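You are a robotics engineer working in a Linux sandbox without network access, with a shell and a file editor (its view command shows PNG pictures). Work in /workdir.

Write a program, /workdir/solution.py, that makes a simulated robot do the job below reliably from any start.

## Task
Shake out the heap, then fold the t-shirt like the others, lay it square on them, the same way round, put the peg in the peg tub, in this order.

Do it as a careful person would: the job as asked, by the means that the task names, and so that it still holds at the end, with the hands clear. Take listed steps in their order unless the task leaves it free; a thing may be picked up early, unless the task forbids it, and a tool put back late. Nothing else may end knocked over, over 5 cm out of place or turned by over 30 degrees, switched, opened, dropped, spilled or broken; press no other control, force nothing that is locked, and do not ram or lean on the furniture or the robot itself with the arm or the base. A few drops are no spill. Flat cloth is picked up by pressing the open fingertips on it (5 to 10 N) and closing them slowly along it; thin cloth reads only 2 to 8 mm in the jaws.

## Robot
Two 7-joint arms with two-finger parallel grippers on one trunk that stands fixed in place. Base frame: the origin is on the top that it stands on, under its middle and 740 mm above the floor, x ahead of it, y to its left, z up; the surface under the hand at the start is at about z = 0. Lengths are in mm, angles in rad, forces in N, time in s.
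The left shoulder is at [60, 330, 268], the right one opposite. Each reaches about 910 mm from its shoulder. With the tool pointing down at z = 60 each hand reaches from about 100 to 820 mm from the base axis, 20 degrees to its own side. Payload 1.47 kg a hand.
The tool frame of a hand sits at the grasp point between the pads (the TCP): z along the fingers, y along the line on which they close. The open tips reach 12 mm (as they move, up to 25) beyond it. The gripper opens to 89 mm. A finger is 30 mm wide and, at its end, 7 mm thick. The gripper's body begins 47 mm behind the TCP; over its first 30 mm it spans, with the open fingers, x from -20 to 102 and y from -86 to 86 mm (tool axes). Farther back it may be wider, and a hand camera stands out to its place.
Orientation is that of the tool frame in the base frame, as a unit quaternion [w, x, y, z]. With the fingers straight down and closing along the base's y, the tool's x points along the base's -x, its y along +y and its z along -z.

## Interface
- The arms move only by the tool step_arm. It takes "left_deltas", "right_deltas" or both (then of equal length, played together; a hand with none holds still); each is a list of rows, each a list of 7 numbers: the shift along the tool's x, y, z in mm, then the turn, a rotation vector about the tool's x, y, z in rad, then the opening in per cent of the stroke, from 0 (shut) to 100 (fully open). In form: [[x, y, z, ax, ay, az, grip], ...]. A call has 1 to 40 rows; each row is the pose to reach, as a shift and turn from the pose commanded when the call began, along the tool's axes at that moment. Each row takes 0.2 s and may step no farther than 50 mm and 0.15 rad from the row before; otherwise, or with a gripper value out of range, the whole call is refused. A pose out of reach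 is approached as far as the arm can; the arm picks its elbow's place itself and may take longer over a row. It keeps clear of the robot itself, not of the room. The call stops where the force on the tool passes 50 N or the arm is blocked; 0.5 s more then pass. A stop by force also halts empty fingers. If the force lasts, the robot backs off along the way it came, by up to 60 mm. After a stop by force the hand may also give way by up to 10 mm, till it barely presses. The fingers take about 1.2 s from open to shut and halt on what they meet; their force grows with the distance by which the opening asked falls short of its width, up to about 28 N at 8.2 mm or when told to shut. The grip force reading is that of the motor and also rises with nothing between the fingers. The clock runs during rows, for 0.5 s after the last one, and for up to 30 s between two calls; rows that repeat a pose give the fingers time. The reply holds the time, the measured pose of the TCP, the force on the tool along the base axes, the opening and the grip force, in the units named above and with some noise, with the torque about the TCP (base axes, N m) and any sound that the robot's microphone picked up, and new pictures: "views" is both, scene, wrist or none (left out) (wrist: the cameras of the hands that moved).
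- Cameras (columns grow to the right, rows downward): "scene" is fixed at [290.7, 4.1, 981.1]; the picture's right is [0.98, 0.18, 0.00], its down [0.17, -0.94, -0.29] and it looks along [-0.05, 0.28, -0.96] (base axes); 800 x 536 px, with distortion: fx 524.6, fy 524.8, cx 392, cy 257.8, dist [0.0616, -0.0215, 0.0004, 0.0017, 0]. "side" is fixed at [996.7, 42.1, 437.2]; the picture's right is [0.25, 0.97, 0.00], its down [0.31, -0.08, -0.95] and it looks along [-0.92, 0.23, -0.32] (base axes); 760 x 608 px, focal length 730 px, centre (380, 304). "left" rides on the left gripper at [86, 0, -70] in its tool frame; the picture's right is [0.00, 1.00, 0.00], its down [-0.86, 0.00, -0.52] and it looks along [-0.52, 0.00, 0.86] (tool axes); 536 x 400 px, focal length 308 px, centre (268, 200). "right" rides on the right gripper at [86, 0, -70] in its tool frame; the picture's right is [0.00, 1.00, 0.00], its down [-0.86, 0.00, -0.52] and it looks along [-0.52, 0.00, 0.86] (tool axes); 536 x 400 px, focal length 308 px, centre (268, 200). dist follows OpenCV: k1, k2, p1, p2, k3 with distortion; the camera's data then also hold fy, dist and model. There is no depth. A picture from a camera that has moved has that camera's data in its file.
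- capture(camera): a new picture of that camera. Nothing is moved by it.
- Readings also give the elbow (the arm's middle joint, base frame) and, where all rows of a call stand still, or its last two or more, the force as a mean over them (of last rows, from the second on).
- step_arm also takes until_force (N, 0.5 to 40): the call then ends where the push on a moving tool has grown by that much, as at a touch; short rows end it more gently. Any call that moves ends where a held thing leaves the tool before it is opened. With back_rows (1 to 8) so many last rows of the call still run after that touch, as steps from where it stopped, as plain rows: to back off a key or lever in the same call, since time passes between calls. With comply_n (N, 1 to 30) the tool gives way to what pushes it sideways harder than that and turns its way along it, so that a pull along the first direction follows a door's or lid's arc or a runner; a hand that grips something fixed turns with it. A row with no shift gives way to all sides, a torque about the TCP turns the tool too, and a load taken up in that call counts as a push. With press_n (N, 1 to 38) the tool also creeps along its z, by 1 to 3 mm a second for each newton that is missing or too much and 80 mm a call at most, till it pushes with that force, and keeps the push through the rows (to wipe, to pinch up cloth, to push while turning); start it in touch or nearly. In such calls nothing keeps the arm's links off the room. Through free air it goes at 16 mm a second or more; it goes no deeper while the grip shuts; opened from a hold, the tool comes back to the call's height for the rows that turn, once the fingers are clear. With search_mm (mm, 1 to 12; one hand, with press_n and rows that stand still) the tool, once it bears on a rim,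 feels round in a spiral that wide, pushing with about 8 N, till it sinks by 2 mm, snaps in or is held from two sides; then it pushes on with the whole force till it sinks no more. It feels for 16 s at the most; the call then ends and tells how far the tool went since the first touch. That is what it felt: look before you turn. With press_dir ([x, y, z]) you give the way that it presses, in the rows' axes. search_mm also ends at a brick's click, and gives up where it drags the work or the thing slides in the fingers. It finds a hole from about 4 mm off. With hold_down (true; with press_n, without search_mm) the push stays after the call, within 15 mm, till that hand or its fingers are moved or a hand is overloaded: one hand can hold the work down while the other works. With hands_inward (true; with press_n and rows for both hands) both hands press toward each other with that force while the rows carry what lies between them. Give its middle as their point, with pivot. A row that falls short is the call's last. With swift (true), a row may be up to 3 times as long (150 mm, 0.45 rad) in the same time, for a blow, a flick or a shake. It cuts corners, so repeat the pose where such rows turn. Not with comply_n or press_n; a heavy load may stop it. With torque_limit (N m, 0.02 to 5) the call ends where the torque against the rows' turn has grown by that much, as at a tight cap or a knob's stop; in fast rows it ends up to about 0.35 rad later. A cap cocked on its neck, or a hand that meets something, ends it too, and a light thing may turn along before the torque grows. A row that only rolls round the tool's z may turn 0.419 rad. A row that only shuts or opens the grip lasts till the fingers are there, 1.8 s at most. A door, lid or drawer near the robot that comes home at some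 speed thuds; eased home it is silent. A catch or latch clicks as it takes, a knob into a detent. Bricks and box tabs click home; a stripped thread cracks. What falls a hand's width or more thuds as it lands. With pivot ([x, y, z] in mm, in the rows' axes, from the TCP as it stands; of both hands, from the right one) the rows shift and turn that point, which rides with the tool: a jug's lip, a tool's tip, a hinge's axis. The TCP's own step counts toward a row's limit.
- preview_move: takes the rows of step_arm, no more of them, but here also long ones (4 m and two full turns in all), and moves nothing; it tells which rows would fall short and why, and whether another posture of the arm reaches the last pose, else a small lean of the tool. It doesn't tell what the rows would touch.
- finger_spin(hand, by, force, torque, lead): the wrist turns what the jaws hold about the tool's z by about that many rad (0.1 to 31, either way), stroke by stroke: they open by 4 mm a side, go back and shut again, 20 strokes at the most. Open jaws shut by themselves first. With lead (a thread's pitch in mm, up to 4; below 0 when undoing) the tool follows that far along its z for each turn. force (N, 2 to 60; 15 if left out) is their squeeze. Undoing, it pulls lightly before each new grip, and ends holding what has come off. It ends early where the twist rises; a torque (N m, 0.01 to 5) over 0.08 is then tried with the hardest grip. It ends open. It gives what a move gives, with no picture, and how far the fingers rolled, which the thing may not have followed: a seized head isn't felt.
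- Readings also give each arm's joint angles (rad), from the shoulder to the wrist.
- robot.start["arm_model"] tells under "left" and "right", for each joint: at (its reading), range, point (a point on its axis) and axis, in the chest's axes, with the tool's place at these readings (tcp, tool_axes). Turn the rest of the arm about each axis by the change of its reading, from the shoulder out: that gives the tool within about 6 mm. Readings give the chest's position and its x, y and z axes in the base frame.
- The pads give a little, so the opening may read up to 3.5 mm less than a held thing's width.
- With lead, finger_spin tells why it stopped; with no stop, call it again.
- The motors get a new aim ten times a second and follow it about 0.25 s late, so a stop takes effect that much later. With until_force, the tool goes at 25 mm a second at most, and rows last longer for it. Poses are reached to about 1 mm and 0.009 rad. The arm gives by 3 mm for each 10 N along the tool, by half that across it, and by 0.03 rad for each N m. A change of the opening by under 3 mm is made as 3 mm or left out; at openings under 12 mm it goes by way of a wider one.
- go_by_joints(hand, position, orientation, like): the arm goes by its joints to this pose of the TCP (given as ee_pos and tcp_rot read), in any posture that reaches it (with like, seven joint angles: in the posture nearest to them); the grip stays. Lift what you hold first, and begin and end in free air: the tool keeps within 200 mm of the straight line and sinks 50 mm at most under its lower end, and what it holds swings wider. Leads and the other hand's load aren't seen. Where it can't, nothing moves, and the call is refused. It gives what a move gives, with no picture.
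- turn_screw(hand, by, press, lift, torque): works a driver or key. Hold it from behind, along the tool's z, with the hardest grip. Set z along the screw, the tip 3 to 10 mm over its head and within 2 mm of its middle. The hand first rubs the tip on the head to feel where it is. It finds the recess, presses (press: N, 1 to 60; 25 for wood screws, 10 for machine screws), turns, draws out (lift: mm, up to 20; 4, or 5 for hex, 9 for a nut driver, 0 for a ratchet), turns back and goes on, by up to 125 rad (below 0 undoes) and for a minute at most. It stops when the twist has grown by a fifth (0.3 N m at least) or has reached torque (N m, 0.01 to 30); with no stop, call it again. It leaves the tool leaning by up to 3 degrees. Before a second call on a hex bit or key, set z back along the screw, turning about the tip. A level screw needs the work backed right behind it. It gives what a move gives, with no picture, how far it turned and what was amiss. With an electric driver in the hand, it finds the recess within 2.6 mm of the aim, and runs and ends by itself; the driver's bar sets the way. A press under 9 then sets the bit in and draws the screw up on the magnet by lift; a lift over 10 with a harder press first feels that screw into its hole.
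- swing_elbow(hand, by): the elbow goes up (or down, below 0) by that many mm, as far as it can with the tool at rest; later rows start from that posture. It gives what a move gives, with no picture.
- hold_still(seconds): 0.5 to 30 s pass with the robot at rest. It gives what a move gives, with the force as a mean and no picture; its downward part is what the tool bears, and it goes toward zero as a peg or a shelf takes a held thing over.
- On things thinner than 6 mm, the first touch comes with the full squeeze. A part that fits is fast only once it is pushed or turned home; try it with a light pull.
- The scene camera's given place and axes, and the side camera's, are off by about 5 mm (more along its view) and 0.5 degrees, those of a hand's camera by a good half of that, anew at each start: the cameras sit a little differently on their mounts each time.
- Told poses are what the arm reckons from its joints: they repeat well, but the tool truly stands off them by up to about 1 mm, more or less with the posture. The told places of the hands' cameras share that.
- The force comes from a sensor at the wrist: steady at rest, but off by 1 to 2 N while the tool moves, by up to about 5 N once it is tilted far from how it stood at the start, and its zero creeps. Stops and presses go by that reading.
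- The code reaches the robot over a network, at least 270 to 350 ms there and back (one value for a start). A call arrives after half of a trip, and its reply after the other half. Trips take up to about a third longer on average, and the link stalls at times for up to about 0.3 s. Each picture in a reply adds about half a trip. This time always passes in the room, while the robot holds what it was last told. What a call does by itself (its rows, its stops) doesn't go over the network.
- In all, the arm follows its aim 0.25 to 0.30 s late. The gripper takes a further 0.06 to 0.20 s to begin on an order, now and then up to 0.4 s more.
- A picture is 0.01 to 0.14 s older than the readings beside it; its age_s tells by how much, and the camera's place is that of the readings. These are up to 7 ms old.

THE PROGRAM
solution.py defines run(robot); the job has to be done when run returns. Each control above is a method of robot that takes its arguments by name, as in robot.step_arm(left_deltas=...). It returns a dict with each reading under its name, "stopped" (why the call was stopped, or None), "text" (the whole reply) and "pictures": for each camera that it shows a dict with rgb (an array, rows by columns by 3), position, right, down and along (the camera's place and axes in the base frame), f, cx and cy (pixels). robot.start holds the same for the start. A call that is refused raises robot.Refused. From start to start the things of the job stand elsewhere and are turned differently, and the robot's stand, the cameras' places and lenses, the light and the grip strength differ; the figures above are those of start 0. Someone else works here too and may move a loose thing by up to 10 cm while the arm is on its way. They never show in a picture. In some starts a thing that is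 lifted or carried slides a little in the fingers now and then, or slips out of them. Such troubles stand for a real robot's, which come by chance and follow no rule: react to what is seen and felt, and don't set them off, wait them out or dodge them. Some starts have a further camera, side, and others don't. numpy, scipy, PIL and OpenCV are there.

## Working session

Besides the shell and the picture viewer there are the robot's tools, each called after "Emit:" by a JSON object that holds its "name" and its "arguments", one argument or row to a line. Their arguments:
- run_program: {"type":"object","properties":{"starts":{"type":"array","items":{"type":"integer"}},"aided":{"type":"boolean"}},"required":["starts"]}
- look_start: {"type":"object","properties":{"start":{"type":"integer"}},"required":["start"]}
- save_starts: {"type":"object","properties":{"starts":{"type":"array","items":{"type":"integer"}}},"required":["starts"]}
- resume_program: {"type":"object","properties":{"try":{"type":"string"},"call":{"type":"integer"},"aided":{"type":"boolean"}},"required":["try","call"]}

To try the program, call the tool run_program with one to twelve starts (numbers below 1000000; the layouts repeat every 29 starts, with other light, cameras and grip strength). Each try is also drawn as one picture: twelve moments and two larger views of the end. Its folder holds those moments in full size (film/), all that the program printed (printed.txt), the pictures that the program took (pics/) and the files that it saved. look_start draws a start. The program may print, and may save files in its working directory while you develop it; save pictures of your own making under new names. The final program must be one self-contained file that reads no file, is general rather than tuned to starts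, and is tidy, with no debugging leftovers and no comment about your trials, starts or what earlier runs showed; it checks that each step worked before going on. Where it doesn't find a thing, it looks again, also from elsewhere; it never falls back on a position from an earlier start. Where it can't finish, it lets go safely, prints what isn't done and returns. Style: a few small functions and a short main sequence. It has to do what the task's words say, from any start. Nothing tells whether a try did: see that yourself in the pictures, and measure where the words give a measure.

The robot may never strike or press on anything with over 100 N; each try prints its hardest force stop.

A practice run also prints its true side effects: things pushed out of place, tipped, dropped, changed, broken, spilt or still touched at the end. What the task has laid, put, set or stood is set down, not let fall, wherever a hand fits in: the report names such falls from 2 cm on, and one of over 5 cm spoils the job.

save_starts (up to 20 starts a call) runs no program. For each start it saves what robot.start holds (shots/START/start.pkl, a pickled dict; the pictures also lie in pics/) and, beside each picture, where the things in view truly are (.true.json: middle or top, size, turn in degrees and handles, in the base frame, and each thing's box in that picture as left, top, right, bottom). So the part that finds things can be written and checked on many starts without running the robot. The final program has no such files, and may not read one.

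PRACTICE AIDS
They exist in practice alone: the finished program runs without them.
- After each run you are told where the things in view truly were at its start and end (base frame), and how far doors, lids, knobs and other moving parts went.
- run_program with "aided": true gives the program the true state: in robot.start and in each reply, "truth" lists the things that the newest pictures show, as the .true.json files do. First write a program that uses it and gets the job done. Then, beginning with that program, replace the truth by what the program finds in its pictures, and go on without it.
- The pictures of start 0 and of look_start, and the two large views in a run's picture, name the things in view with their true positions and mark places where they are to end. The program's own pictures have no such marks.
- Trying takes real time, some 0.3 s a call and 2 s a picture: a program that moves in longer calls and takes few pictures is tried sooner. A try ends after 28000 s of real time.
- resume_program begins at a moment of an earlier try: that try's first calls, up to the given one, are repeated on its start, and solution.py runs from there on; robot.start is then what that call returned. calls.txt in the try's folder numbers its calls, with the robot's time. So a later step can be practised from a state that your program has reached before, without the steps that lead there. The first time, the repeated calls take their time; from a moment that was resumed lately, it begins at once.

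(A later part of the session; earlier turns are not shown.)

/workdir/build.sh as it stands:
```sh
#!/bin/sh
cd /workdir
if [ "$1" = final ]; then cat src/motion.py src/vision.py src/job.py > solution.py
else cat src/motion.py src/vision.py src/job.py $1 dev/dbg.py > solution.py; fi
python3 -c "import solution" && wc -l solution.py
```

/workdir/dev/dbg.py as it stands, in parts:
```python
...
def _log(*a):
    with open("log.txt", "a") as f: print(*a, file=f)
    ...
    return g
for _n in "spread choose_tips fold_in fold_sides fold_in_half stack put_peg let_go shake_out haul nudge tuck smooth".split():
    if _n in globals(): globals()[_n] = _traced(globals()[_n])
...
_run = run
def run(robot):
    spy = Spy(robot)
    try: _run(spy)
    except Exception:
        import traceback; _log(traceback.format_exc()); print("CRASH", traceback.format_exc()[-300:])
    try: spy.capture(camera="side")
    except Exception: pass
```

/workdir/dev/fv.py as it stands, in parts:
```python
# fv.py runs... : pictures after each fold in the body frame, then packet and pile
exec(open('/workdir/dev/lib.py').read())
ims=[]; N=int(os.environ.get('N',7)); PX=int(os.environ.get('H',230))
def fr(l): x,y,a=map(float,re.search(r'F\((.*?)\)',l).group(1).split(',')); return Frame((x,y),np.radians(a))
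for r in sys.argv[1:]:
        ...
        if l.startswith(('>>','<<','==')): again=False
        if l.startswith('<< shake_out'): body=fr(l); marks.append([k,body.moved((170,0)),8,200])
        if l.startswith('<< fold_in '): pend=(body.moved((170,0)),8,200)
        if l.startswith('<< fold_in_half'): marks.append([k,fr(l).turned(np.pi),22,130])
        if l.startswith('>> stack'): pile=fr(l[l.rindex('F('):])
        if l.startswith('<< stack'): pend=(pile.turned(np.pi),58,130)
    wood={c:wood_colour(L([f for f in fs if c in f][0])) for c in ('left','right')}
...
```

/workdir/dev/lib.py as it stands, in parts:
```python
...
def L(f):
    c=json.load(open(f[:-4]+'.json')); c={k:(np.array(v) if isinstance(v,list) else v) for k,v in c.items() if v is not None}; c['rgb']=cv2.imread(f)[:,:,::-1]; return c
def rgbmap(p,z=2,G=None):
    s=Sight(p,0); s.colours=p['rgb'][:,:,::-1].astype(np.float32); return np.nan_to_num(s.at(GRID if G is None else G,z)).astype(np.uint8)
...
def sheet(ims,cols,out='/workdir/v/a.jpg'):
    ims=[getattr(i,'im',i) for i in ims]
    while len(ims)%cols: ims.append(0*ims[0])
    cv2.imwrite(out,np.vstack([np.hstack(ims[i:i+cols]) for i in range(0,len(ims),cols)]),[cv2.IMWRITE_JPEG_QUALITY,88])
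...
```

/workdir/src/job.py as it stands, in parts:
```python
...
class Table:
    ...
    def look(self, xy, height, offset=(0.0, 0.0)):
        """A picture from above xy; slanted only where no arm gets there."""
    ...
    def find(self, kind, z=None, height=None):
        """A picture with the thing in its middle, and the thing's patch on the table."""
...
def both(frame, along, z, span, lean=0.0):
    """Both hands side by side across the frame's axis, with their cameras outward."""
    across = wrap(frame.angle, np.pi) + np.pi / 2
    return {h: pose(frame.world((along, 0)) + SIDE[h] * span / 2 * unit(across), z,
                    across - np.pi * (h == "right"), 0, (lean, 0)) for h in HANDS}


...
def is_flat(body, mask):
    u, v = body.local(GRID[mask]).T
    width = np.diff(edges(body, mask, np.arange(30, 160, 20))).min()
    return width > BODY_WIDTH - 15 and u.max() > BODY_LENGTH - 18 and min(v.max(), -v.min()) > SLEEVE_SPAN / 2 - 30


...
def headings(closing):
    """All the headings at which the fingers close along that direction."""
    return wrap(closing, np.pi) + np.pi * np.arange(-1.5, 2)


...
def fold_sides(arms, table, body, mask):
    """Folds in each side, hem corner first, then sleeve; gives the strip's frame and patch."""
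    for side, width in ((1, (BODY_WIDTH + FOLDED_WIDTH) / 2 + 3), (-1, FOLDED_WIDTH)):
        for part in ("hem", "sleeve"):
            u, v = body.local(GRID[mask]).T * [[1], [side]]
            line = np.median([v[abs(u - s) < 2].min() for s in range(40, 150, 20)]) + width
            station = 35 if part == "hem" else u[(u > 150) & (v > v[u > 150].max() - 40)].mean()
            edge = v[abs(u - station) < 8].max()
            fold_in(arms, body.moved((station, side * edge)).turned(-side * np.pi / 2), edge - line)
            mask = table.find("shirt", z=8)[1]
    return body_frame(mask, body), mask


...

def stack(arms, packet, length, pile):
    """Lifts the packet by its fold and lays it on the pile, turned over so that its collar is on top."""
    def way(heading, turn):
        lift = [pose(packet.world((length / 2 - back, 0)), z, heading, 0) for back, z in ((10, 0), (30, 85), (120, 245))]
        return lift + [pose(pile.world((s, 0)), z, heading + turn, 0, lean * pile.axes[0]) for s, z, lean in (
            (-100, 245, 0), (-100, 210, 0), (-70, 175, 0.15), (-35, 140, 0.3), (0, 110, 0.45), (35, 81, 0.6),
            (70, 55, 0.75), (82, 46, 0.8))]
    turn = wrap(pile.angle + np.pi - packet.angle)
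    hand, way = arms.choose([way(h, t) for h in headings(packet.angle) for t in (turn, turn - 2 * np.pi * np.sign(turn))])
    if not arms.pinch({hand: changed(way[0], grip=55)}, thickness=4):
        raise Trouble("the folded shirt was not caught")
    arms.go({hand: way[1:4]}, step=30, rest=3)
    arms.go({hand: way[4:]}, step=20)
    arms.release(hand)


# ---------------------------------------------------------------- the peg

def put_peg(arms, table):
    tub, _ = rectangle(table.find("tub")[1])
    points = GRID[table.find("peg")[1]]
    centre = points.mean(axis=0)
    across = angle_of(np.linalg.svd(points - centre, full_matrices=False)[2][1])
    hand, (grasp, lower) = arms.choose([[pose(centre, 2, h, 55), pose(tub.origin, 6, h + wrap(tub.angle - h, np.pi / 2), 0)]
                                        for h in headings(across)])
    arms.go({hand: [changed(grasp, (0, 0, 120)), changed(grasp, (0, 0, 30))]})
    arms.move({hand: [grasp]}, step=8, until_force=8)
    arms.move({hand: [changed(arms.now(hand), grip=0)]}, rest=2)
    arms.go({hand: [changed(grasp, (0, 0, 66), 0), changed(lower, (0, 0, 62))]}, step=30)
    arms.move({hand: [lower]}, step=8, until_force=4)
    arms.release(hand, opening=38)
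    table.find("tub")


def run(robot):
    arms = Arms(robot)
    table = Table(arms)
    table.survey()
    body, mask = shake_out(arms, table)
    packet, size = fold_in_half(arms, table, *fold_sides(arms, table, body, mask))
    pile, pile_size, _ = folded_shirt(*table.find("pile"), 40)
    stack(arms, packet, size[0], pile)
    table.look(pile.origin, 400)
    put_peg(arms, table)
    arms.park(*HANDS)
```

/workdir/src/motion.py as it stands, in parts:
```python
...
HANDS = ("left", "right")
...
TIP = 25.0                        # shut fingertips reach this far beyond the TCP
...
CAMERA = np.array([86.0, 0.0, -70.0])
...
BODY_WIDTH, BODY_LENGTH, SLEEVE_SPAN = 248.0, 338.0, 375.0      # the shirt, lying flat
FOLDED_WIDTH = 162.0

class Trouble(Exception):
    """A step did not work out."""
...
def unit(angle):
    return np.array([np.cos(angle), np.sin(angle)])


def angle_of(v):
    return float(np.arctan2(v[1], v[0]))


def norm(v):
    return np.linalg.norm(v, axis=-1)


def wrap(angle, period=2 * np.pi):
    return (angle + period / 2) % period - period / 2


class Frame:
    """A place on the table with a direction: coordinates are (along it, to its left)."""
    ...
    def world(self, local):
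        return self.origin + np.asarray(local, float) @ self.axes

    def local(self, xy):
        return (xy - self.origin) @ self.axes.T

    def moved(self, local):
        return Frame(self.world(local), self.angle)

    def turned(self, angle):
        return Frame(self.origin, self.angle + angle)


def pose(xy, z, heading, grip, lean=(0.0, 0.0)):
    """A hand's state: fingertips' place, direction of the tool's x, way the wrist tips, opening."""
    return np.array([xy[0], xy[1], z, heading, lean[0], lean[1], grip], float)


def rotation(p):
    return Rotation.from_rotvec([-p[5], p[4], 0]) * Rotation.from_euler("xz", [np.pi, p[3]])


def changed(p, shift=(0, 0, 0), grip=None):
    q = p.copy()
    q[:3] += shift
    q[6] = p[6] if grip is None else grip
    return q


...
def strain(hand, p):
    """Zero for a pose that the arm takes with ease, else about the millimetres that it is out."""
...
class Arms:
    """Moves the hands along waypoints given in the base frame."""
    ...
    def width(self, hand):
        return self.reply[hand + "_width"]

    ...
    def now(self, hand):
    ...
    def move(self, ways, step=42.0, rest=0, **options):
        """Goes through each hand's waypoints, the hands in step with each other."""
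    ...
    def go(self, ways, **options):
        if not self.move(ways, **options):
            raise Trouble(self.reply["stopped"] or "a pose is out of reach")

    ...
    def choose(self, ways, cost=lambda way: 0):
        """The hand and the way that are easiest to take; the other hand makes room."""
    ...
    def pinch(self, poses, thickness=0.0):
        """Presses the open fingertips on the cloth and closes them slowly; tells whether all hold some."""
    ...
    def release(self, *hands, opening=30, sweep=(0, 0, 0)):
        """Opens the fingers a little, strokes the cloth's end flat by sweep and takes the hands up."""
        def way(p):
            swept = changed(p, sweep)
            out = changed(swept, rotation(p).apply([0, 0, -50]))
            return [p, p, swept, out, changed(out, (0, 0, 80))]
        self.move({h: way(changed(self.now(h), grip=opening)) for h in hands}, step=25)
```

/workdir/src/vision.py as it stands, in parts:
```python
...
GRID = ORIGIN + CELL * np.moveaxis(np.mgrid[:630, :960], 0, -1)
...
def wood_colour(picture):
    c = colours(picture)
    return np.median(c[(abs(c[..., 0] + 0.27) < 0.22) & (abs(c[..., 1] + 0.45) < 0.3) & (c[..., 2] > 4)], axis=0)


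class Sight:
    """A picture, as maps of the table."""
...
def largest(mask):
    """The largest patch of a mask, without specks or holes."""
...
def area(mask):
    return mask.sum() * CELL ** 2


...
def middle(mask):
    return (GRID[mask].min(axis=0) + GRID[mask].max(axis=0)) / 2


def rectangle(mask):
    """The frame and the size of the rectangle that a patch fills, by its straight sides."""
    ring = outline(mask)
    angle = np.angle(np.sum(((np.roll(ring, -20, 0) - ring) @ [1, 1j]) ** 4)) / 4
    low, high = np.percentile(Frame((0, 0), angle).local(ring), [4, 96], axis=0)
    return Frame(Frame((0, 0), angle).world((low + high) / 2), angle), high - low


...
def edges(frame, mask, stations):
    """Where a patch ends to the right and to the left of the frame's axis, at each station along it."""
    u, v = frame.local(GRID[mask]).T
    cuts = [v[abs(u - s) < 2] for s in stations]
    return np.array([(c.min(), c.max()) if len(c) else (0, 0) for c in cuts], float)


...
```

View /workdir/v/c.jpg

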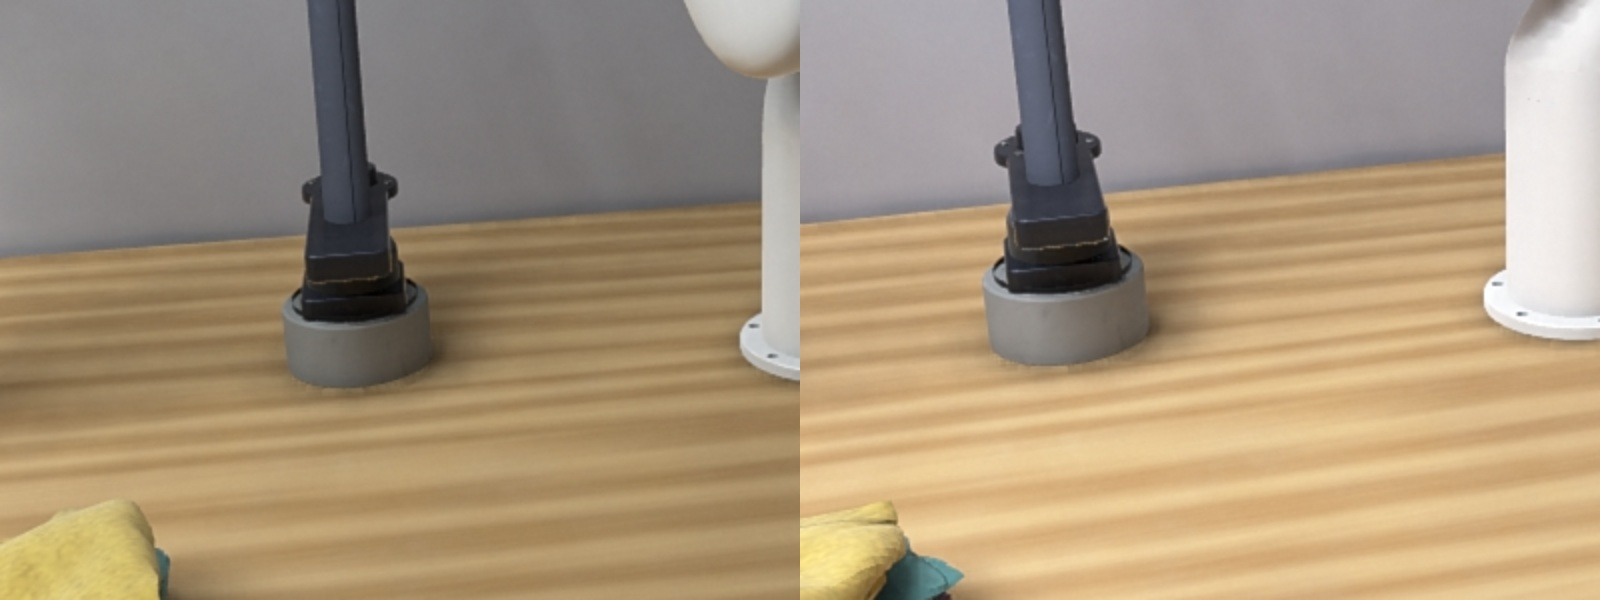

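```bash
cd /workdir; python3 - <<'E'
import cv2,glob,numpy as np
R=('017_start0','018_start6')
a=np.hstack([cv2.resize(cv2.imread(sorted(glob.glob(f'runs/{r}/pics/*side.png'))[-1])[400:608,0:268],None,fx=2,fy=2) for r in R])
b=np.hstack([cv2.imread(sorted([f for f in glob.glob(f'runs/{r}/pics/*.png') if 'side' not in f])[-1])[:300] for r in R])
cv2.imwrite('v/c.jpg',np.vstack([a,b]))
E
```

```text
(no output)
```

View /workdir/v/c.jpg

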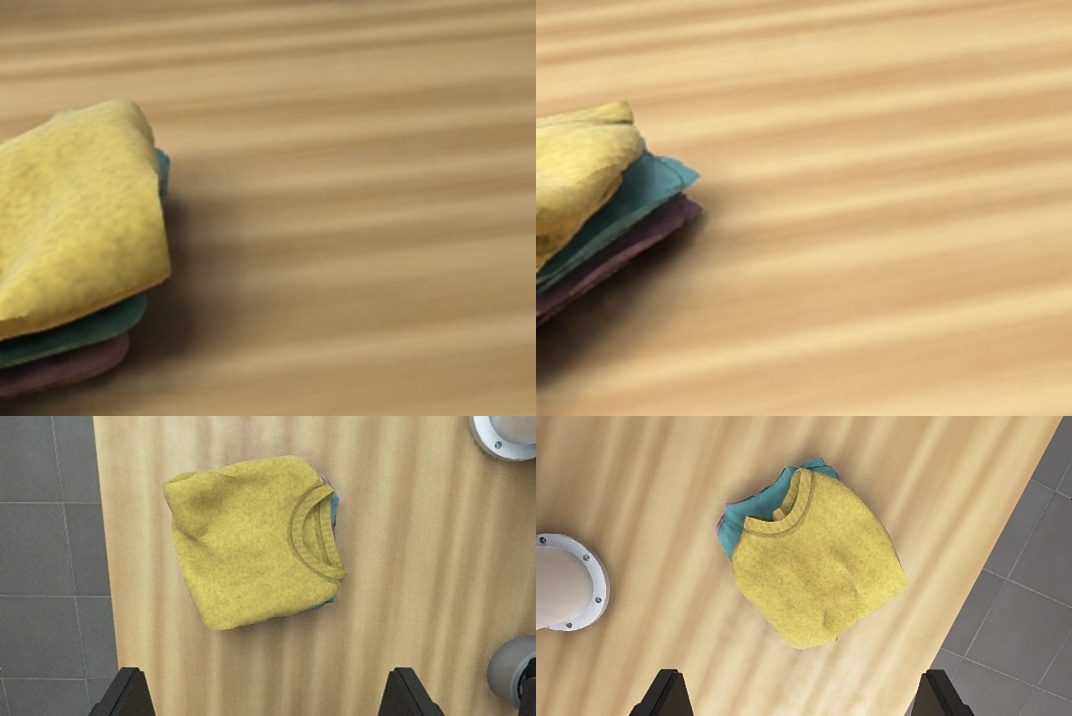

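```bash
cd /workdir
python3 - <<'E'
s=open('src/job.py').read()
s=s.replace('''    for side, width in ((1, (BODY_WIDTH + FOLDED_WIDTH) / 2 + 3), (-1, FOLDED_WIDTH)):
        for part in ("hem", "sleeve"):
            u, v = body.local(GRID[mask]).T * [[1], [side]]
            line = np.median([v[abs(u - s) < 2].min() for s in range(40, 150, 20)]) + width
            station = 35 if part == "hem" else u[(u > 150) & (v > v[u > 150].max() - 40)].mean()
''','''    for side, width in ((1, (BODY_WIDTH + FOLDED_WIDTH) / 2 + 4), (-1, FOLDED_WIDTH)):
        for at_hem in (True, False):
            u, v = body.local(GRID[mask]).T * [[1], [side]]
            line = np.median([v[abs(u - s) < 2].min() for s in range(40, 150, 20)]) + width - 6 * at_hem
            station = 40 if at_hem else u[(u > 150) & (v > v[u > 150].max() - 40)].mean()
''')
s=s.replace("min(v.max(), -v.min()) > SLEEVE_SPAN / 2 - 30","min(v.max(), -v.min()) > BODY_WIDTH / 2 + 22")
a=s.index('def stack('); b=s.index('# ---------------------------------------------------------------- the peg')
s=s[:a]+'''BITE, INSET = 55, 10
LAY = ((-125, 235, 0), (-110, 200, 0), (-85, 170, 0.15), (-50, 137, 0.3), (-15, 107, 0.45), (20, 79, 0.6), (52, 55, 0.75), (64, 46, 0.8))


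def stack(arms, packet, length, pile):
    """Lifts the packet by its fold and lays it on the pile, turned over so that its collar is on top."""
    def way(heading, turn):
        lift = [pose(packet.world((length / 2 - back, 0)), z, heading, 0) for back, z in ((INSET, 0), (30, 85), (120, 235))]
        return lift + [pose(pile.world((s, 0)), z, heading + turn, 0, lean * pile.axes[0]) for s, z, lean in LAY]
    turn = wrap(pile.angle + np.pi - packet.angle)
    hand, way = arms.choose([way(h, t) for h in headings(packet.angle) for t in (turn, turn - 2 * np.pi * np.sign(turn))])
    if not arms.pinch({hand: changed(way[0], grip=BITE)}, thickness=4):
        raise Trouble("the folded shirt was not caught")
    arms.go({hand: way[1:4]}, step=30, rest=3)
    arms.go({hand: way[4:]}, step=20)
    arms.release(hand)


'''+s[b:]
a=s.index('def put_peg('); b=s.index('def run(')
s=s[:a]+'''def crosswise(mask):
    """The frame across the middle of a long patch."""
    points = GRID[mask] - GRID[mask].mean(axis=0)
    return Frame(GRID[mask].mean(axis=0), angle_of(np.linalg.svd(points, full_matrices=False)[2][1]))


def carry_peg(arms, table, peg, tub):
    hand, (grasp, lower) = arms.choose([[pose(peg.origin, 2, h, 55), pose(tub.origin, 6, h + wrap(tub.angle - h, np.pi / 2), 0)]
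                                        for h in headings(peg.angle)])
    arms.go({hand: [changed(grasp, (0, 0, 130)), changed(grasp, (0, 0, 35))]}, rest=2)
    close = largest(table.sight(hand).mask("peg", 10))
    if area(close) < 400 or norm(crosswise(close).origin - peg.origin) > 15:
        raise Trouble("the peg is no longer where it was")
    grasp[:2] = crosswise(close).origin
    arms.move({hand: [changed(grasp, (0, 0, 24)), grasp]}, step=8, until_force=8)
    arms.move({hand: [changed(arms.now(hand), grip=0)]}, rest=2)
    if not 10 < arms.width(hand) < 26:
        raise Trouble("the peg was not caught")
    arms.go({hand: [changed(grasp, (0, 0, 66), 0), changed(lower, (0, 0, 62))]}, step=30)
    arms.move({hand: [lower]}, step=8, until_force=4)
    arms.release(hand, opening=38)


def put_peg(arms, table):
    for _ in range(6):
        sight, mask = table.find("tub")
        tub, peg = rectangle(mask)[0], largest(sight.mask("peg", 10))
        if area(peg) > 400 and abs(tub.local(GRID[peg])).max() < 56:
            return
        try:
            carry_peg(arms, table, crosswise(table.find("peg")[1]), tub)
        except Trouble as trouble:
            print("again:", trouble)
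            arms.release(*HANDS, opening=55)
    raise Trouble("the peg is not in its tub")


'''+s[b:]
s=s.replace("    table.look(pile.origin, 400)\n","    table.look(pile.origin, 420)\n")
open('src/job.py','w').write(s)
s=open('src/motion.py').read()
s=s.replace("FOLDED_WIDTH = 162.0","FOLDED_WIDTH = 152.0")
open('src/motion.py','w').write(s)
s=open('dev/dbg.py').read()
s=s.replace('stack put_peg','stack put_peg carry_peg')
open('dev/dbg.py','w').write(s)
E
cat > dev/f2.py <<'E'

import json, fcntl
def _pop():
    with open("/workdir/dev/queue.txt", "r+") as f:
        fcntl.flock(f, fcntl.LOCK_EX)
        lines = f.read().split("\n"); f.seek(0); f.truncate(); f.write("\n".join(lines[1:]))
    return json.loads(lines[0] or "{}")
def _save(arms, cam, name):
    try: cv2.imwrite(name + ".jpg", arms.robot.capture(camera=cam)["pictures"][cam]["rgb"][:, :, ::-1])
    except Exception: pass
def _oblique(arms, xy, z, name, angles):
    for a in angles:
        u = unit(a); p = pose((0, 0), 0, a, 100, 0.25 * u)
        p[:3] = np.append(xy + 215 * u, z + 190) + rotation(p).apply([0, 0, TIP] - CAMERA)
        ways = [[np.append(p[:3], [p[3] + k * 2 * np.pi, *p[4:]])] for k in (-1, 0, 1)]
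        hand, way = arms.choose(ways)
        if strain(hand, way[0]) < 30:
            arms.move({hand: [changed(way[0], (0, 0, 100)), way[0]]}, rest=1); _save(arms, hand, f"{name}{angles.index(a)}")
            arms.move({hand: [changed(way[0], (0, 0, 100))]})
_go = Arms.go
def _go2(self, ways, **k):
    _go(self, ways, **k)
    if k.get("rest") == 3: _save(self, "side", "hang")
Arms.go = _go2
_put = put_peg
def put_peg(arms, table):
    if "pile" in table.seen: _oblique(arms, middle(table.seen["pile"]), 50, "obl", [1.9, -1.2, 0.5])
    _put(arms, table)
_run0 = run
def run(robot):
    P = _pop(); _log("PARAMS", P); globals().update(P)
    _run0(robot)
E
python3 - <<'E'
import json
deep=[(-150,235,0),(-140,175,0),(-110,140,0.2),(-70,112,0.35),(-25,90,0.5),(20,70,0.65),(52,53,0.75),(64,46,0.8)]
small=[(s+6,z+5*(z>60),l) for s,z,l in ((-125, 235, 0), (-110, 200, 0), (-85, 170, 0.15), (-50, 137, 0.3), (-15, 107, 0.45), (20, 79, 0.6), (52, 55, 0.75), (64, 46, 0.8))]
V=[{}, {"LAY":deep}, {"BITE":40,"INSET":8,"LAY":small}]*4
open('/workdir/dev/queue.txt','w').write("\n".join(map(json.dumps,V)))
E
./build.sh dev/f2.py
```

```text
806 solution.py
```

Emit:
{"name": "run_program", "arguments": {
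  "starts": [0,1,2,3,4,5,7,8,12,15,23,26],
  "aided": true
}}

```text
start 0: the program ran to its end; ended at 422 s after 156 calls; force stops 0; side effects: none; picture: runs/019_start0/film.png
truly, at the start (base frame, mm): yellow t-shirt middle [342.0, 98.0, 32.0], its own corners (two of the hem, then the upper outer ends) [[287.0, 62.0, 2.0], [326.0, 77.0, 2.0], [421.0, 48.0, 4.0], [306.0, 190.0, 1.0]], the middle of its top edge [422.0, 143.0, 9.0], 25% lying open; peg middle [388.0, 448.0, 8.0], turned -173.0 degrees; peg tub top [217.0, 509.0, 4.0], turned 90.0 degrees; folded teal t-shirt middle [354.0, -163.0, 30.0], turned 96.0 degrees; folded pink t-shirt middle [344.0, -171.0, 10.0], turned 94.0 degrees; peg tub middle [217.0, 509.0, 25.0], turned 90.0 degrees
truly, at the end (base frame, mm): yellow t-shirt middle [365.0, -174.0, 56.0], its own corners (two of the hem, then the upper outer ends) [[305.0, -236.0, 44.0], [248.0, -138.0, 45.0], [394.0, -151.0, 54.0], [397.0, -151.0, 45.0]], the middle of its top edge [279.0, -180.0, 42.0], 28% lying open; peg middle [388.0, 448.0, 8.0], turned -173.0 degrees; peg tub top [217.0, 509.0, 4.0], turned 90.0 degrees; peg tub middle [217.0, 509.0, 25.0], turned 90.0 degrees
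again: the peg is no longer where it was
again: the peg is no longer where it was
again: the peg is no longer where it was
again: the peg is no longer where it was
again: the peg is no longer where it was
again: the peg is no longer where it was
CRASH solution.py", line 785, in g
    try: r = f(*a, **k)
             ~^^^^^^^^^
  File "solution.py", line 743, in put_peg
    _put(arms, table)
    ~~~~^^^^^^^^^^^^^
  File "solution.py", line 702, in put_peg
    raise Trouble("the peg is not in its tub")
<run_path>.Trouble: the peg is not in its tub

start 1: the program ran to its end; ended at 397 s after 157 calls; force stops 0; side effects: none; picture: runs/019_start1/film.png
truly, at the start (base frame, mm): yellow t-shirt middle [342.0, 98.0, 32.0], its own corners (two of the hem, then the upper outer ends) [[287.0, 62.0, 2.0], [326.0, 77.0, 2.0], [421.0, 49.0, 4.0], [306.0, 190.0, 1.0]], the middle of its top edge [422.0, 143.0, 9.0], 25% lying open; peg middle [413.0, 447.0, 8.0], turned -132.0 degrees; peg tub top [250.0, 490.0, 4.0], turned 91.0 degrees; peg tub middle [250.0, 490.0, 25.0], turned 91.0 degrees; folded teal t-shirt middle [366.0, -183.0, 30.0], turned 72.0 degrees; folded pink t-shirt middle [357.0, -177.0, 10.0], turned 69.0 degrees
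truly, at the end (base frame, mm): yellow t-shirt middle [361.0, -186.0, 57.0], its own corners (two of the hem, then the upper outer ends) [[292.0, -195.0, 44.0], [300.0, -90.0, 36.0], [282.0, -109.0, 45.0], [409.0, -171.0, 45.0]], the middle of its top edge [282.0, -157.0, 40.0], 28% lying open; peg middle [369.0, 373.0, 8.0], turned -146.0 degrees; peg tub middle [250.0, 490.0, 25.0], turned 91.0 degrees
again: the peg is no longer where it was
again: the peg is no longer where it was
again: the peg is no longer where it was
again: the peg is no longer where it was
again: the peg is no longer where it was
again: the peg is no longer where it was
CRASH solution.py", line 785, in g
    try: r = f(*a, **k)
             ~^^^^^^^^^
  File "solution.py", line 743, in put_peg
    _put(arms, table)
    ~~~~^^^^^^^^^^^^^
  File "solution.py", line 702, in put_peg
    raise Trouble("the peg is not in its tub")
<run_path>.Trouble: the peg is not in its tub

start 2: the program ran to its end; ended at 360 s after 135 calls; force stops 0; side effects: none; picture: runs/019_start2/film.png
truly, at the start (base frame, mm): yellow t-shirt middle [342.0, 98.0, 32.0], its own corners (two of the hem, then the upper outer ends) [[287.0, 62.0, 2.0], [326.0, 77.0, 2.0], [421.0, 48.0, 4.0], [306.0, 190.0, 1.0]], the middle of its top edge [422.0, 143.0, 9.0], 25% lying open; peg middle [401.0, 465.0, 8.0], turned 155.0 degrees; peg tub top [269.0, 509.0, 4.0], turned 86.0 degrees; peg tub middle [269.0, 509.0, 25.0], turned 86.0 degrees; folded teal t-shirt middle [407.0, -210.0, 30.0], turned 61.0 degrees; folded pink t-shirt middle [399.0, -209.0, 10.0], turned 58.0 degrees
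truly, at the end (base frame, mm): yellow t-shirt middle [406.0, -208.0, 58.0], its own corners (two of the hem, then the upper outer ends) [[298.0, -240.0, 28.0], [363.0, -153.0, 56.0], [447.0, -227.0, 46.0], [302.0, -200.0, 36.0]], the middle of its top edge [355.0, -194.0, 49.0], 27% lying open; peg middle [270.0, 500.0, 12.0], turned 176.0 degrees; peg tub top [269.0, 509.0, 4.0], turned 86.0 degrees; folded teal t-shirt middle [410.0, -211.0, 30.0], turned 61.0 degrees; folded pink t-shirt middle [401.0, -210.0, 10.0], turned 58.0 degrees; peg tub middle [269.0, 509.0, 25.0], turned 86.0 degrees
again: the peg is no longer where it was

start 3: the program ran to its end; ended at 358 s after 125 calls; force stops 0; side effects: none; picture: runs/019_start3/film.png
truly, at the start (base frame, mm): yellow t-shirt middle [342.0, 98.0, 32.0], its own corners (two of the hem, then the upper outer ends) [[287.0, 62.0, 2.0], [326.0, 77.0, 2.0], [421.0, 48.0, 4.0], [306.0, 190.0, 1.0]], the middle of its top edge [422.0, 143.0, 9.0], 25% lying open; peg middle [402.0, 425.0, 8.0], turned -108.0 degrees; peg tub top [285.0, 460.0, 4.0], turned 90.0 degrees; folded teal t-shirt middle [343.0, -175.0, 30.0], turned 98.0 degrees; peg tub middle [285.0, 460.0, 25.0], turned 90.0 degrees; folded pink t-shirt middle [334.0, -185.0, 10.0], turned 96.0 degrees
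truly, at the end (base frame, mm): yellow t-shirt middle [346.0, -181.0, 59.0], its own corners (two of the hem, then the upper outer ends) [[307.0, -250.0, 66.0], [276.0, -144.0, 52.0], [234.0, -117.0, 22.0], [373.0, -166.0, 47.0]], the middle of its top edge [291.0, -199.0, 60.0], 27% lying open; peg middle [286.0, 460.0, 12.0], turned -91.0 degrees; peg tub top [285.0, 460.0, 4.0], turned 90.0 degrees; peg tub middle [285.0, 460.0, 25.0], turned 90.0 degrees; folded teal t-shirt middle [347.0, -175.0, 30.0], turned 98.0 degrees; folded pink t-shirt middle [338.0, -184.0, 10.0], turned 96.0 degrees

start 4: the program ran to its end; ended at 359 s after 126 calls; force stops 0; side effects: none; picture: runs/019_start4/film.png
truly, at the start (base frame, mm): yellow t-shirt middle [292.0, 148.0, 32.0], its own corners (two of the hem, then the upper outer ends) [[237.0, 112.0, 2.0], [276.0, 127.0, 2.0], [371.0, 98.0, 4.0], [256.0, 240.0, 1.0]], the middle of its top edge [372.0, 193.0, 9.0], 25% lying open; peg middle [384.0, 469.0, 8.0], turned 72.0 degrees; peg tub top [189.0, 532.0, 4.0], turned 90.0 degrees; folded teal t-shirt middle [283.0, -124.0, 30.0], turned 59.0 degrees; folded pink t-shirt middle [275.0, -123.0, 10.0], turned 57.0 degrees; peg tub middle [189.0, 532.0, 25.0], turned 90.0 degrees
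truly, at the end (base frame, mm): yellow t-shirt middle [290.0, -133.0, 57.0], its own corners (two of the hem, then the upper outer ends) [[210.0, -111.0, 54.0], [234.0, -66.0, 50.0], [322.0, -152.0, 52.0], [325.0, -144.0, 45.0]], the middle of its top edge [216.0, -83.0, 42.0], 27% lying open; peg middle [186.0, 529.0, 12.0], turned 91.0 degrees; peg tub top [189.0, 532.0, 4.0], turned 90.0 degrees; peg tub middle [189.0, 532.0, 25.0], turned 90.0 degrees; folded teal t-shirt middle [284.0, -125.0, 30.0], turned 59.0 degrees; folded pink t-shirt middle [276.0, -124.0, 10.0], turned 57.0 degrees

start 5: the program ran to its end; ended at 375 s after 123 calls; force stops 0; side effects: none; picture: runs/019_start5/film.png
truly, at the start (base frame, mm): yellow t-shirt middle [278.0, 72.0, 32.0], its own corners (two of the hem, then the upper outer ends) [[333.0, 108.0, 2.0], [294.0, 93.0, 2.0], [199.0, 121.0, 4.0], [314.0, -20.0, 1.0]], the middle of its top edge [198.0, 27.0, 9.0], 25% lying open; peg middle [372.0, 420.0, 8.0], turned 90.0 degrees; peg tub top [218.0, 358.0, 4.0], turned 102.0 degrees; peg tub middle [218.0, 358.0, 25.0], turned 102.0 degrees
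truly, at the end (base frame, mm): yellow t-shirt middle [260.0, -269.0, 56.0], its own corners (two of the hem, then the upper outer ends) [[222.0, -342.0, 43.0], [227.0, -258.0, 42.0], [146.0, -241.0, 5.0], [293.0, -296.0, 63.0]], the middle of its top edge [186.0, -301.0, 40.0], 29% lying open; peg middle [218.0, 357.0, 12.0], turned 101.0 degrees; peg tub top [218.0, 358.0, 4.0], turned 102.0 degrees; folded teal t-shirt middle [268.0, -260.0, 30.0], turned 126.0 degrees; folded pink t-shirt middle [265.0, -266.0, 10.0], turned 124.0 degrees; peg tub middle [218.0, 358.0, 25.0], turned 102.0 degrees

start 7: the program ran to its end; ended at 387 s after 136 calls; force stops 0; side effects: none; picture: runs/019_start7/film.png
truly, at the start (base frame, mm): yellow t-shirt middle [278.0, 72.0, 32.0], its own corners (two of the hem, then the upper outer ends) [[333.0, 108.0, 2.0], [294.0, 93.0, 2.0], [199.0, 121.0, 4.0], [314.0, -20.0, 1.0]], the middle of its top edge [198.0, 27.0, 9.0], 25% lying open; peg middle [362.0, 393.0, 8.0], turned 122.0 degrees; peg tub top [225.0, 392.0, 4.0], turned 109.0 degrees; peg tub middle [225.0, 392.0, 25.0], turned 109.0 degrees; folded teal t-shirt middle [313.0, -280.0, 30.0], turned 56.0 degrees; folded pink t-shirt middle [305.0, -280.0, 10.0], turned 54.0 degrees
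truly, at the end (base frame, mm): yellow t-shirt middle [307.0, -269.0, 61.0], its own corners (two of the hem, then the upper outer ends) [[239.0, -301.0, 51.0], [291.0, -208.0, 42.0], [256.0, -187.0, 19.0], [324.0, -306.0, 71.0]], the middle of its top edge [265.0, -220.0, 45.0], 26% lying open; peg middle [222.0, 393.0, 12.0], turned 110.0 degrees; peg tub top [226.0, 393.0, 4.0], turned 109.0 degrees; folded teal t-shirt middle [313.0, -280.0, 30.0], turned 56.0 degrees; folded pink t-shirt middle [305.0, -280.0, 10.0], turned 54.0 degrees; peg tub middle [226.0, 393.0, 25.0], turned 109.0 degrees

start 8: the program ran to its end; ended at 399 s after 156 calls; force stops 0; side effects: none; picture: runs/019_start8/film.png
truly, at the start (base frame, mm): yellow t-shirt middle [392.0, 48.0, 32.0], its own corners (two of the hem, then the upper outer ends) [[337.0, 12.0, 2.0], [376.0, 27.0, 2.0], [471.0, -2.0, 4.0], [356.0, 140.0, 1.0]], the middle of its top edge [472.0, 93.0, 9.0], 25% lying open; peg middle [464.0, 412.0, 8.0], turned 177.0 degrees; peg tub top [303.0, 341.0, 4.0], turned 76.0 degrees; peg tub middle [303.0, 341.0, 25.0], turned 76.0 degrees; folded teal t-shirt middle [416.0, -242.0, 30.0], turned 76.0 degrees
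truly, at the end (base frame, mm): yellow t-shirt middle [416.0, -249.0, 57.0], its own corners (two of the hem, then the upper outer ends) [[343.0, -290.0, 44.0], [380.0, -196.0, 49.0], [360.0, -138.0, 29.0], [431.0, -235.0, 50.0]], the middle of its top edge [364.0, -202.0, 42.0], 29% lying open; peg middle [464.0, 412.0, 8.0], turned 177.0 degrees; peg tub top [303.0, 341.0, 4.0], turned 76.0 degrees; peg tub middle [303.0, 341.0, 25.0], turned 76.0 degrees; washing basket middle [95.0, 568.0, 38.0], turned 12.0 degrees; folded teal t-shirt middle [416.0, -242.0, 30.0], turned 76.0 degrees
again: the peg is no longer where it was
again: the peg is no longer where it was
again: the peg is no longer where it was
again: the peg is no longer where it was
again: the peg is no longer where it was
again: the peg is no longer where it was
CRASH solution.py", line 785, in g
    try: r = f(*a, **k)
             ~^^^^^^^^^
  File "solution.py", line 743, in put_peg
    _put(arms, table)
    ~~~~^^^^^^^^^^^^^
  File "solution.py", line 702, in put_peg
    raise Trouble("the peg is not in its tub")
<run_path>.Trouble: the peg is not in its tub

start 12: the program ran to its end; ended at 342 s after 119 calls; force stops 0; side effects: none; picture: runs/019_start12/film.png
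truly, at the start (base frame, mm): yellow t-shirt middle [428.0, 22.0, 32.0], its own corners (two of the hem, then the upper outer ends) [[483.0, 58.0, 2.0], [444.0, 43.0, 2.0], [349.0, 71.0, 4.0], [464.0, -70.0, 1.0]], the middle of its top edge [348.0, -23.0, 9.0], 25% lying open; peg middle [557.0, 339.0, 8.0], turned -150.0 degrees; peg tub top [431.0, 300.0, 4.0], turned 75.0 degrees; peg tub middle [431.0, 300.0, 25.0], turned 75.0 degrees; washing basket middle [197.0, 538.0, 38.0], turned -11.0 degrees
truly, at the end (base frame, mm): yellow t-shirt middle [504.0, -293.0, 57.0], its own corners (two of the hem, then the upper outer ends) [[457.0, -353.0, 53.0], [436.0, -295.0, 52.0], [525.0, -284.0, 45.0], [547.0, -309.0, 54.0]], the middle of its top edge [419.0, -319.0, 53.0], 26% lying open; peg middle [434.0, 301.0, 12.0], turned -106.0 degrees; peg tub top [431.0, 300.0, 4.0], turned 75.0 degrees; folded teal t-shirt middle [490.0, -302.0, 30.0], turned 113.0 degrees; peg tub middle [431.0, 300.0, 25.0], turned 75.0 degrees; folded pink t-shirt middle [484.0, -315.0, 10.0], turned 110.0 degrees; washing basket middle [197.0, 538.0, 38.0], turned -11.0 degrees

start 15: the program ran to its end; ended at 438 s after 161 calls; force stops 0; side effects: none; picture: runs/019_start15/film.png
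truly, at the start (base frame, mm): yellow t-shirt middle [378.0, 172.0, 32.0], its own corners (two of the hem, then the upper outer ends) [[433.0, 208.0, 2.0], [394.0, 193.0, 2.0], [299.0, 221.0, 4.0], [414.0, 80.0, 1.0]], the middle of its top edge [298.0, 127.0, 9.0], 25% lying open; peg middle [521.0, 507.0, 8.0], turned 63.0 degrees; peg tub top [395.0, 536.0, 4.0], turned 175.0 degrees; peg tub middle [395.0, 536.0, 25.0], turned 175.0 degrees; folded teal t-shirt middle [388.0, -134.0, 30.0], turned 66.0 degrees; folded pink t-shirt middle [380.0, -131.0, 10.0], turned 63.0 degrees; washing basket middle [132.0, 583.0, 38.0], turned 21.0 degrees
truly, at the end (base frame, mm): yellow t-shirt middle [387.0, -152.0, 54.0], its own corners (two of the hem, then the upper outer ends) [[312.0, -180.0, 44.0], [338.0, -48.0, 43.0], [313.0, -50.0, 49.0], [449.0, -152.0, 45.0]], the middle of its top edge [297.0, -124.0, 33.0], 30% lying open; peg middle [394.0, 535.0, 12.0], turned 86.0 degrees; peg tub top [395.0, 536.0, 4.0], turned 175.0 degrees; peg tub middle [395.0, 536.0, 25.0], turned 175.0 degrees; folded teal t-shirt middle [393.0, -136.0, 30.0], turned 65.0 degrees; folded pink t-shirt middle [382.0, -132.0, 10.0], turned 63.0 degrees
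again: the peg is no longer where it was

start 23: the program ran to its end; ended at 365 s after 135 calls; force stops 0; side effects: none; picture: runs/019_start23/film.png
truly, at the start (base frame, mm): yellow t-shirt middle [392.0, 148.0, 32.0], its own corners (two of the hem, then the upper outer ends) [[337.0, 112.0, 2.0], [376.0, 127.0, 2.0], [471.0, 98.0, 4.0], [356.0, 240.0, 1.0]], the middle of its top edge [472.0, 193.0, 9.0], 25% lying open; peg middle [481.0, 534.0, 8.0], turned 50.0 degrees; peg tub top [325.0, 501.0, 4.0], turned 88.0 degrees; peg tub middle [325.0, 501.0, 25.0], turned 88.0 degrees; folded teal t-shirt middle [417.0, -110.0, 30.0], turned 94.0 degrees; folded pink t-shirt middle [407.0, -116.0, 10.0], turned 91.0 degrees
truly, at the end (base frame, mm): yellow t-shirt middle [426.0, -100.0, 55.0], its own corners (two of the hem, then the upper outer ends) [[356.0, -164.0, 42.0], [345.0, -57.0, 48.0], [442.0, -105.0, 50.0], [451.0, -88.0, 45.0]], the middle of its top edge [330.0, -100.0, 41.0], 32% lying open; peg middle [321.0, 499.0, 12.0], turned 89.0 degrees; peg tub top [325.0, 501.0, 4.0], turned 88.0 degrees; peg tub middle [325.0, 501.0, 25.0], turned 88.0 degrees; folded teal t-shirt middle [419.0, -110.0, 30.0], turned 94.0 degrees; folded pink t-shirt middle [409.0, -115.0, 10.0], turned 91.0 degrees
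again: the peg is no longer where it was

start 26: the program ran to its end; ended at 401 s after 160 calls; force stops 0; side effects: none; picture: runs/019_start26/film.png
truly, at the start (base frame, mm): yellow t-shirt middle [378.0, 72.0, 32.0], its own corners (two of the hem, then the upper outer ends) [[433.0, 108.0, 2.0], [394.0, 93.0, 2.0], [299.0, 121.0, 4.0], [414.0, -20.0, 1.0]], the middle of its top edge [298.0, 27.0, 9.0], 25% lying open; peg middle [461.0, 428.0, 8.0], turned 62.0 degrees; peg tub top [271.0, 456.0, 4.0], turned 94.0 degrees; peg tub middle [271.0, 456.0, 25.0], turned 94.0 degrees; folded teal t-shirt middle [439.0, -221.0, 30.0], turned 81.0 degrees; folded pink t-shirt middle [431.0, -216.0, 10.0], turned 79.0 degrees
truly, at the end (base frame, mm): yellow t-shirt middle [441.0, -223.0, 55.0], its own corners (two of the hem, then the upper outer ends) [[372.0, -301.0, 49.0], [376.0, -161.0, 42.0], [361.0, -127.0, 8.0], [484.0, -274.0, 46.0]], the middle of its top edge [374.0, -234.0, 46.0], 31% lying open; peg middle [433.0, 343.0, 8.0], turned 39.0 degrees; peg tub top [271.0, 456.0, 4.0], turned 94.0 degrees; peg tub middle [271.0, 456.0, 25.0], turned 94.0 degrees; folded teal t-shirt middle [441.0, -222.0, 30.0], turned 81.0 degrees
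again: the peg is no longer where it was
again: the peg is no longer where it was
again: the peg is no longer where it was
again: the peg is no longer where it was
again: the peg is no longer where it was
again: the peg is no longer where it was
CRASH solution.py", line 785, in g
    try: r = f(*a, **k)
             ~^^^^^^^^^
  File "solution.py", line 743, in put_peg
    _put(arms, table)
    ~~~~^^^^^^^^^^^^^
  File "solution.py", line 702, in put_peg
    raise Trouble("the peg is not in its tub")
<run_path>.Trouble: the peg is not in its tub
```

```bash
cd /workdir; cat > dev/fin.py <<'E'
# fin.py RUN [starts]: per try: flat, strip, packet, on pile (+hang, oblique if W=1)
exec(open('/workdir/dev/lib.py').read())
PX=int(os.environ.get('H',196)); rows=[]
def fr(l): x,y,a=map(float,re.search(r'F\((.*?)\)',l).group(1).split(',')); return Frame((x,y),np.radians(a))
dirs=[f'/workdir/runs/{sys.argv[1]}_start{s}/' for s in sys.argv[2:]] or sorted(glob.glob(f'/workdir/runs/{sys.argv[1]}_start*/'),key=lambda d:int(d.split('start')[1][:-1]))
for d in dirs:
    r=d.split('start')[1][:-1]; lines=open(d+'log.txt').read().split('\n')
    caps=[l for l in lines if ' capture ' in l]
    fs=[f for f in sorted(glob.glob(d+'pics/*.png')) if not os.path.basename(f).startswith('000')][-len(caps):]
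    k=-1; M={}; pend=False; par=''; lays=sum(l.startswith('>> spread') for l in lines)
    for l in lines:
        if l.startswith('PARAMS'): par=l[7:30]
        if ' capture ' in l:
            k+=1
            if pend and 'side' not in l: M[3]=(k,pile.turned(np.pi),58,130); pend=False
        if l.startswith('<< shake_out'): body=fr(l); M[0]=(k,body.moved((170,0)),6,200)
        if l.startswith('<< fold_sides'): M[1]=(k,fr(l).moved((170,0)),8,200)
        if l.startswith('<< fold_in_half'): M[2]=(k,fr(l).turned(np.pi),22,130)
        if l.startswith('>> stack'): pile=fr(l[l.rindex('F('):])
        if l.startswith('<< stack'): pend=True
    wood={c:wood_colour(L([f for f in fs if c in f][0])) for c in ('left','right')}; ims=[]; T=f"{r:>4} lays {lays} {par:12.12}"
    for j in range(4):
        if j not in M: ims.append(np.zeros((PX,PX,3),np.uint8)); continue
        k,F,z,half=M[j]; p=L(fs[k]); s=Sight(p,wood['left' if 'left' in fs[k] else 'right']); m=largest(s.mask('shirt',z)); S=2*half/PX
        q=F.local(GRID[m])
        if j==1: T+=f" strip w{np.diff(edges(F,m,np.array([12,100,170,240,290])-170))[:,0].round().astype(int)}"
        if j>1: T+=f" | u{q[:,0].min():.0f}..{q[:,0].max():.0f} v{q[:,1].min():.0f}..{q[:,1].max():.0f} a{area(m)/1000:.1f}"
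        G=F.world(half-S*np.moveaxis(np.mgrid[:PX,:PX],0,-1)); im=rgbmap(p,z,G).copy()
        a,b=(89,81.5) if z>8 else (170,81)
        if j: cv2.rectangle(im,(int((half-b)/S),int((half-a)/S)),(int((half+b)/S),int((half+a)/S)),(255,0,0),1)
        cv2.putText(im,r,(3,14),0,.5,(0,0,255)); ims.append(im)
    tops=re.findall(r'top (\d+)',"\n".join(lines)); print(T,'top',tops[-1] if tops else '')
    if os.environ.get('W'):
        ims=ims[2:]
        for n in ('hang','obl0','obl1','obl2'):
            im=cv2.imread(d+n+'.jpg')
            if im is None: im=np.zeros((PX,PX,3),np.uint8)
            elif n=='hang': im=im[180:608,0:428]
            else: im=im[40:330,123:413]
            ims.append(cv2.resize(im,(PX,PX),interpolation=cv2.INTER_AREA))
    rows+=ims
sheet(rows,6 if os.environ.get('W') else 8)
E
python3 dev/fin.py 019; ls runs/019_start0
```

```text
   0 lays 2 {'LAY': [[-1 strip w[130 152 165 169 160] | u-84..86 v-90..87 a24.9 | u-92..100 v-77..93 a24.2 top 91
   1 lays 2 {'LAY': [[-1 strip w[130 152 171 185 164] | u-82..83 v-100..99 a27.6 | u-87..100 v-87..87 a25.3 top 82
   2 lays 2 {}           strip w[139 154 167 172 166] | u-83..83 v-89..88 a26.0 | u-89..88 v-83..93 a25.0 top 90
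   3 lays 2 {}           strip w[142 157 161 179 167] | u-83..83 v-93..89 a26.9 | u-88..106 v-86..90 a24.1 top 90
   4 lays 2 {}           strip w[132 146 159 170 162] | u-85..86 v-87..87 a25.5 | u-82..99 v-83..89 a24.1 top 80
   5 lays 2 {'BITE': 40, strip w[149 156 162 168 161] | u-82..88 v-92..90 a27.0 | u-81..104 v-92..84 a25.2 top 82
   7 lays 2 {'BITE': 40, strip w[152 162 165 164 152] | u-84..85 v-92..87 a25.9 | u-83..117 v-100..82 a25.3 top 89
   8 lays 2 {'BITE': 40, strip w[139 156 170 185 172] | u-82..84 v-92..92 a27.0 | u-82..89 v-102..89 a26.0 top 97
  12 lays 2 {}           strip w[140 159 169 169 159] | u-81..86 v-84..82 a24.4 | u-83..87 v-85..82 a24.1 top 86
  15 lays 4 {'LAY': [[-1 strip w[134 153 158 166 153] | u-85..91 v-84..85 a25.1 | u-94..104 v-76..91 a26.9 top 89
  23 lays 2 {'BITE': 40, strip w[142 164 169 171 159] | u-83..85 v-92..92 a26.3 | u-82..93 v-104..90 a29.2 top 80
  26 lays 2 {'LAY': [[-1 strip w[144 151 148 154 151] | u-84..90 v-86..84 a24.9 | u-95..102 v-94..94 a27.7 top 93
calls.txt
film
film.png
hang.jpg
log.txt
obl0.jpg
obl1.jpg
obl2.jpg
pics
printed.txt
solution.py
```

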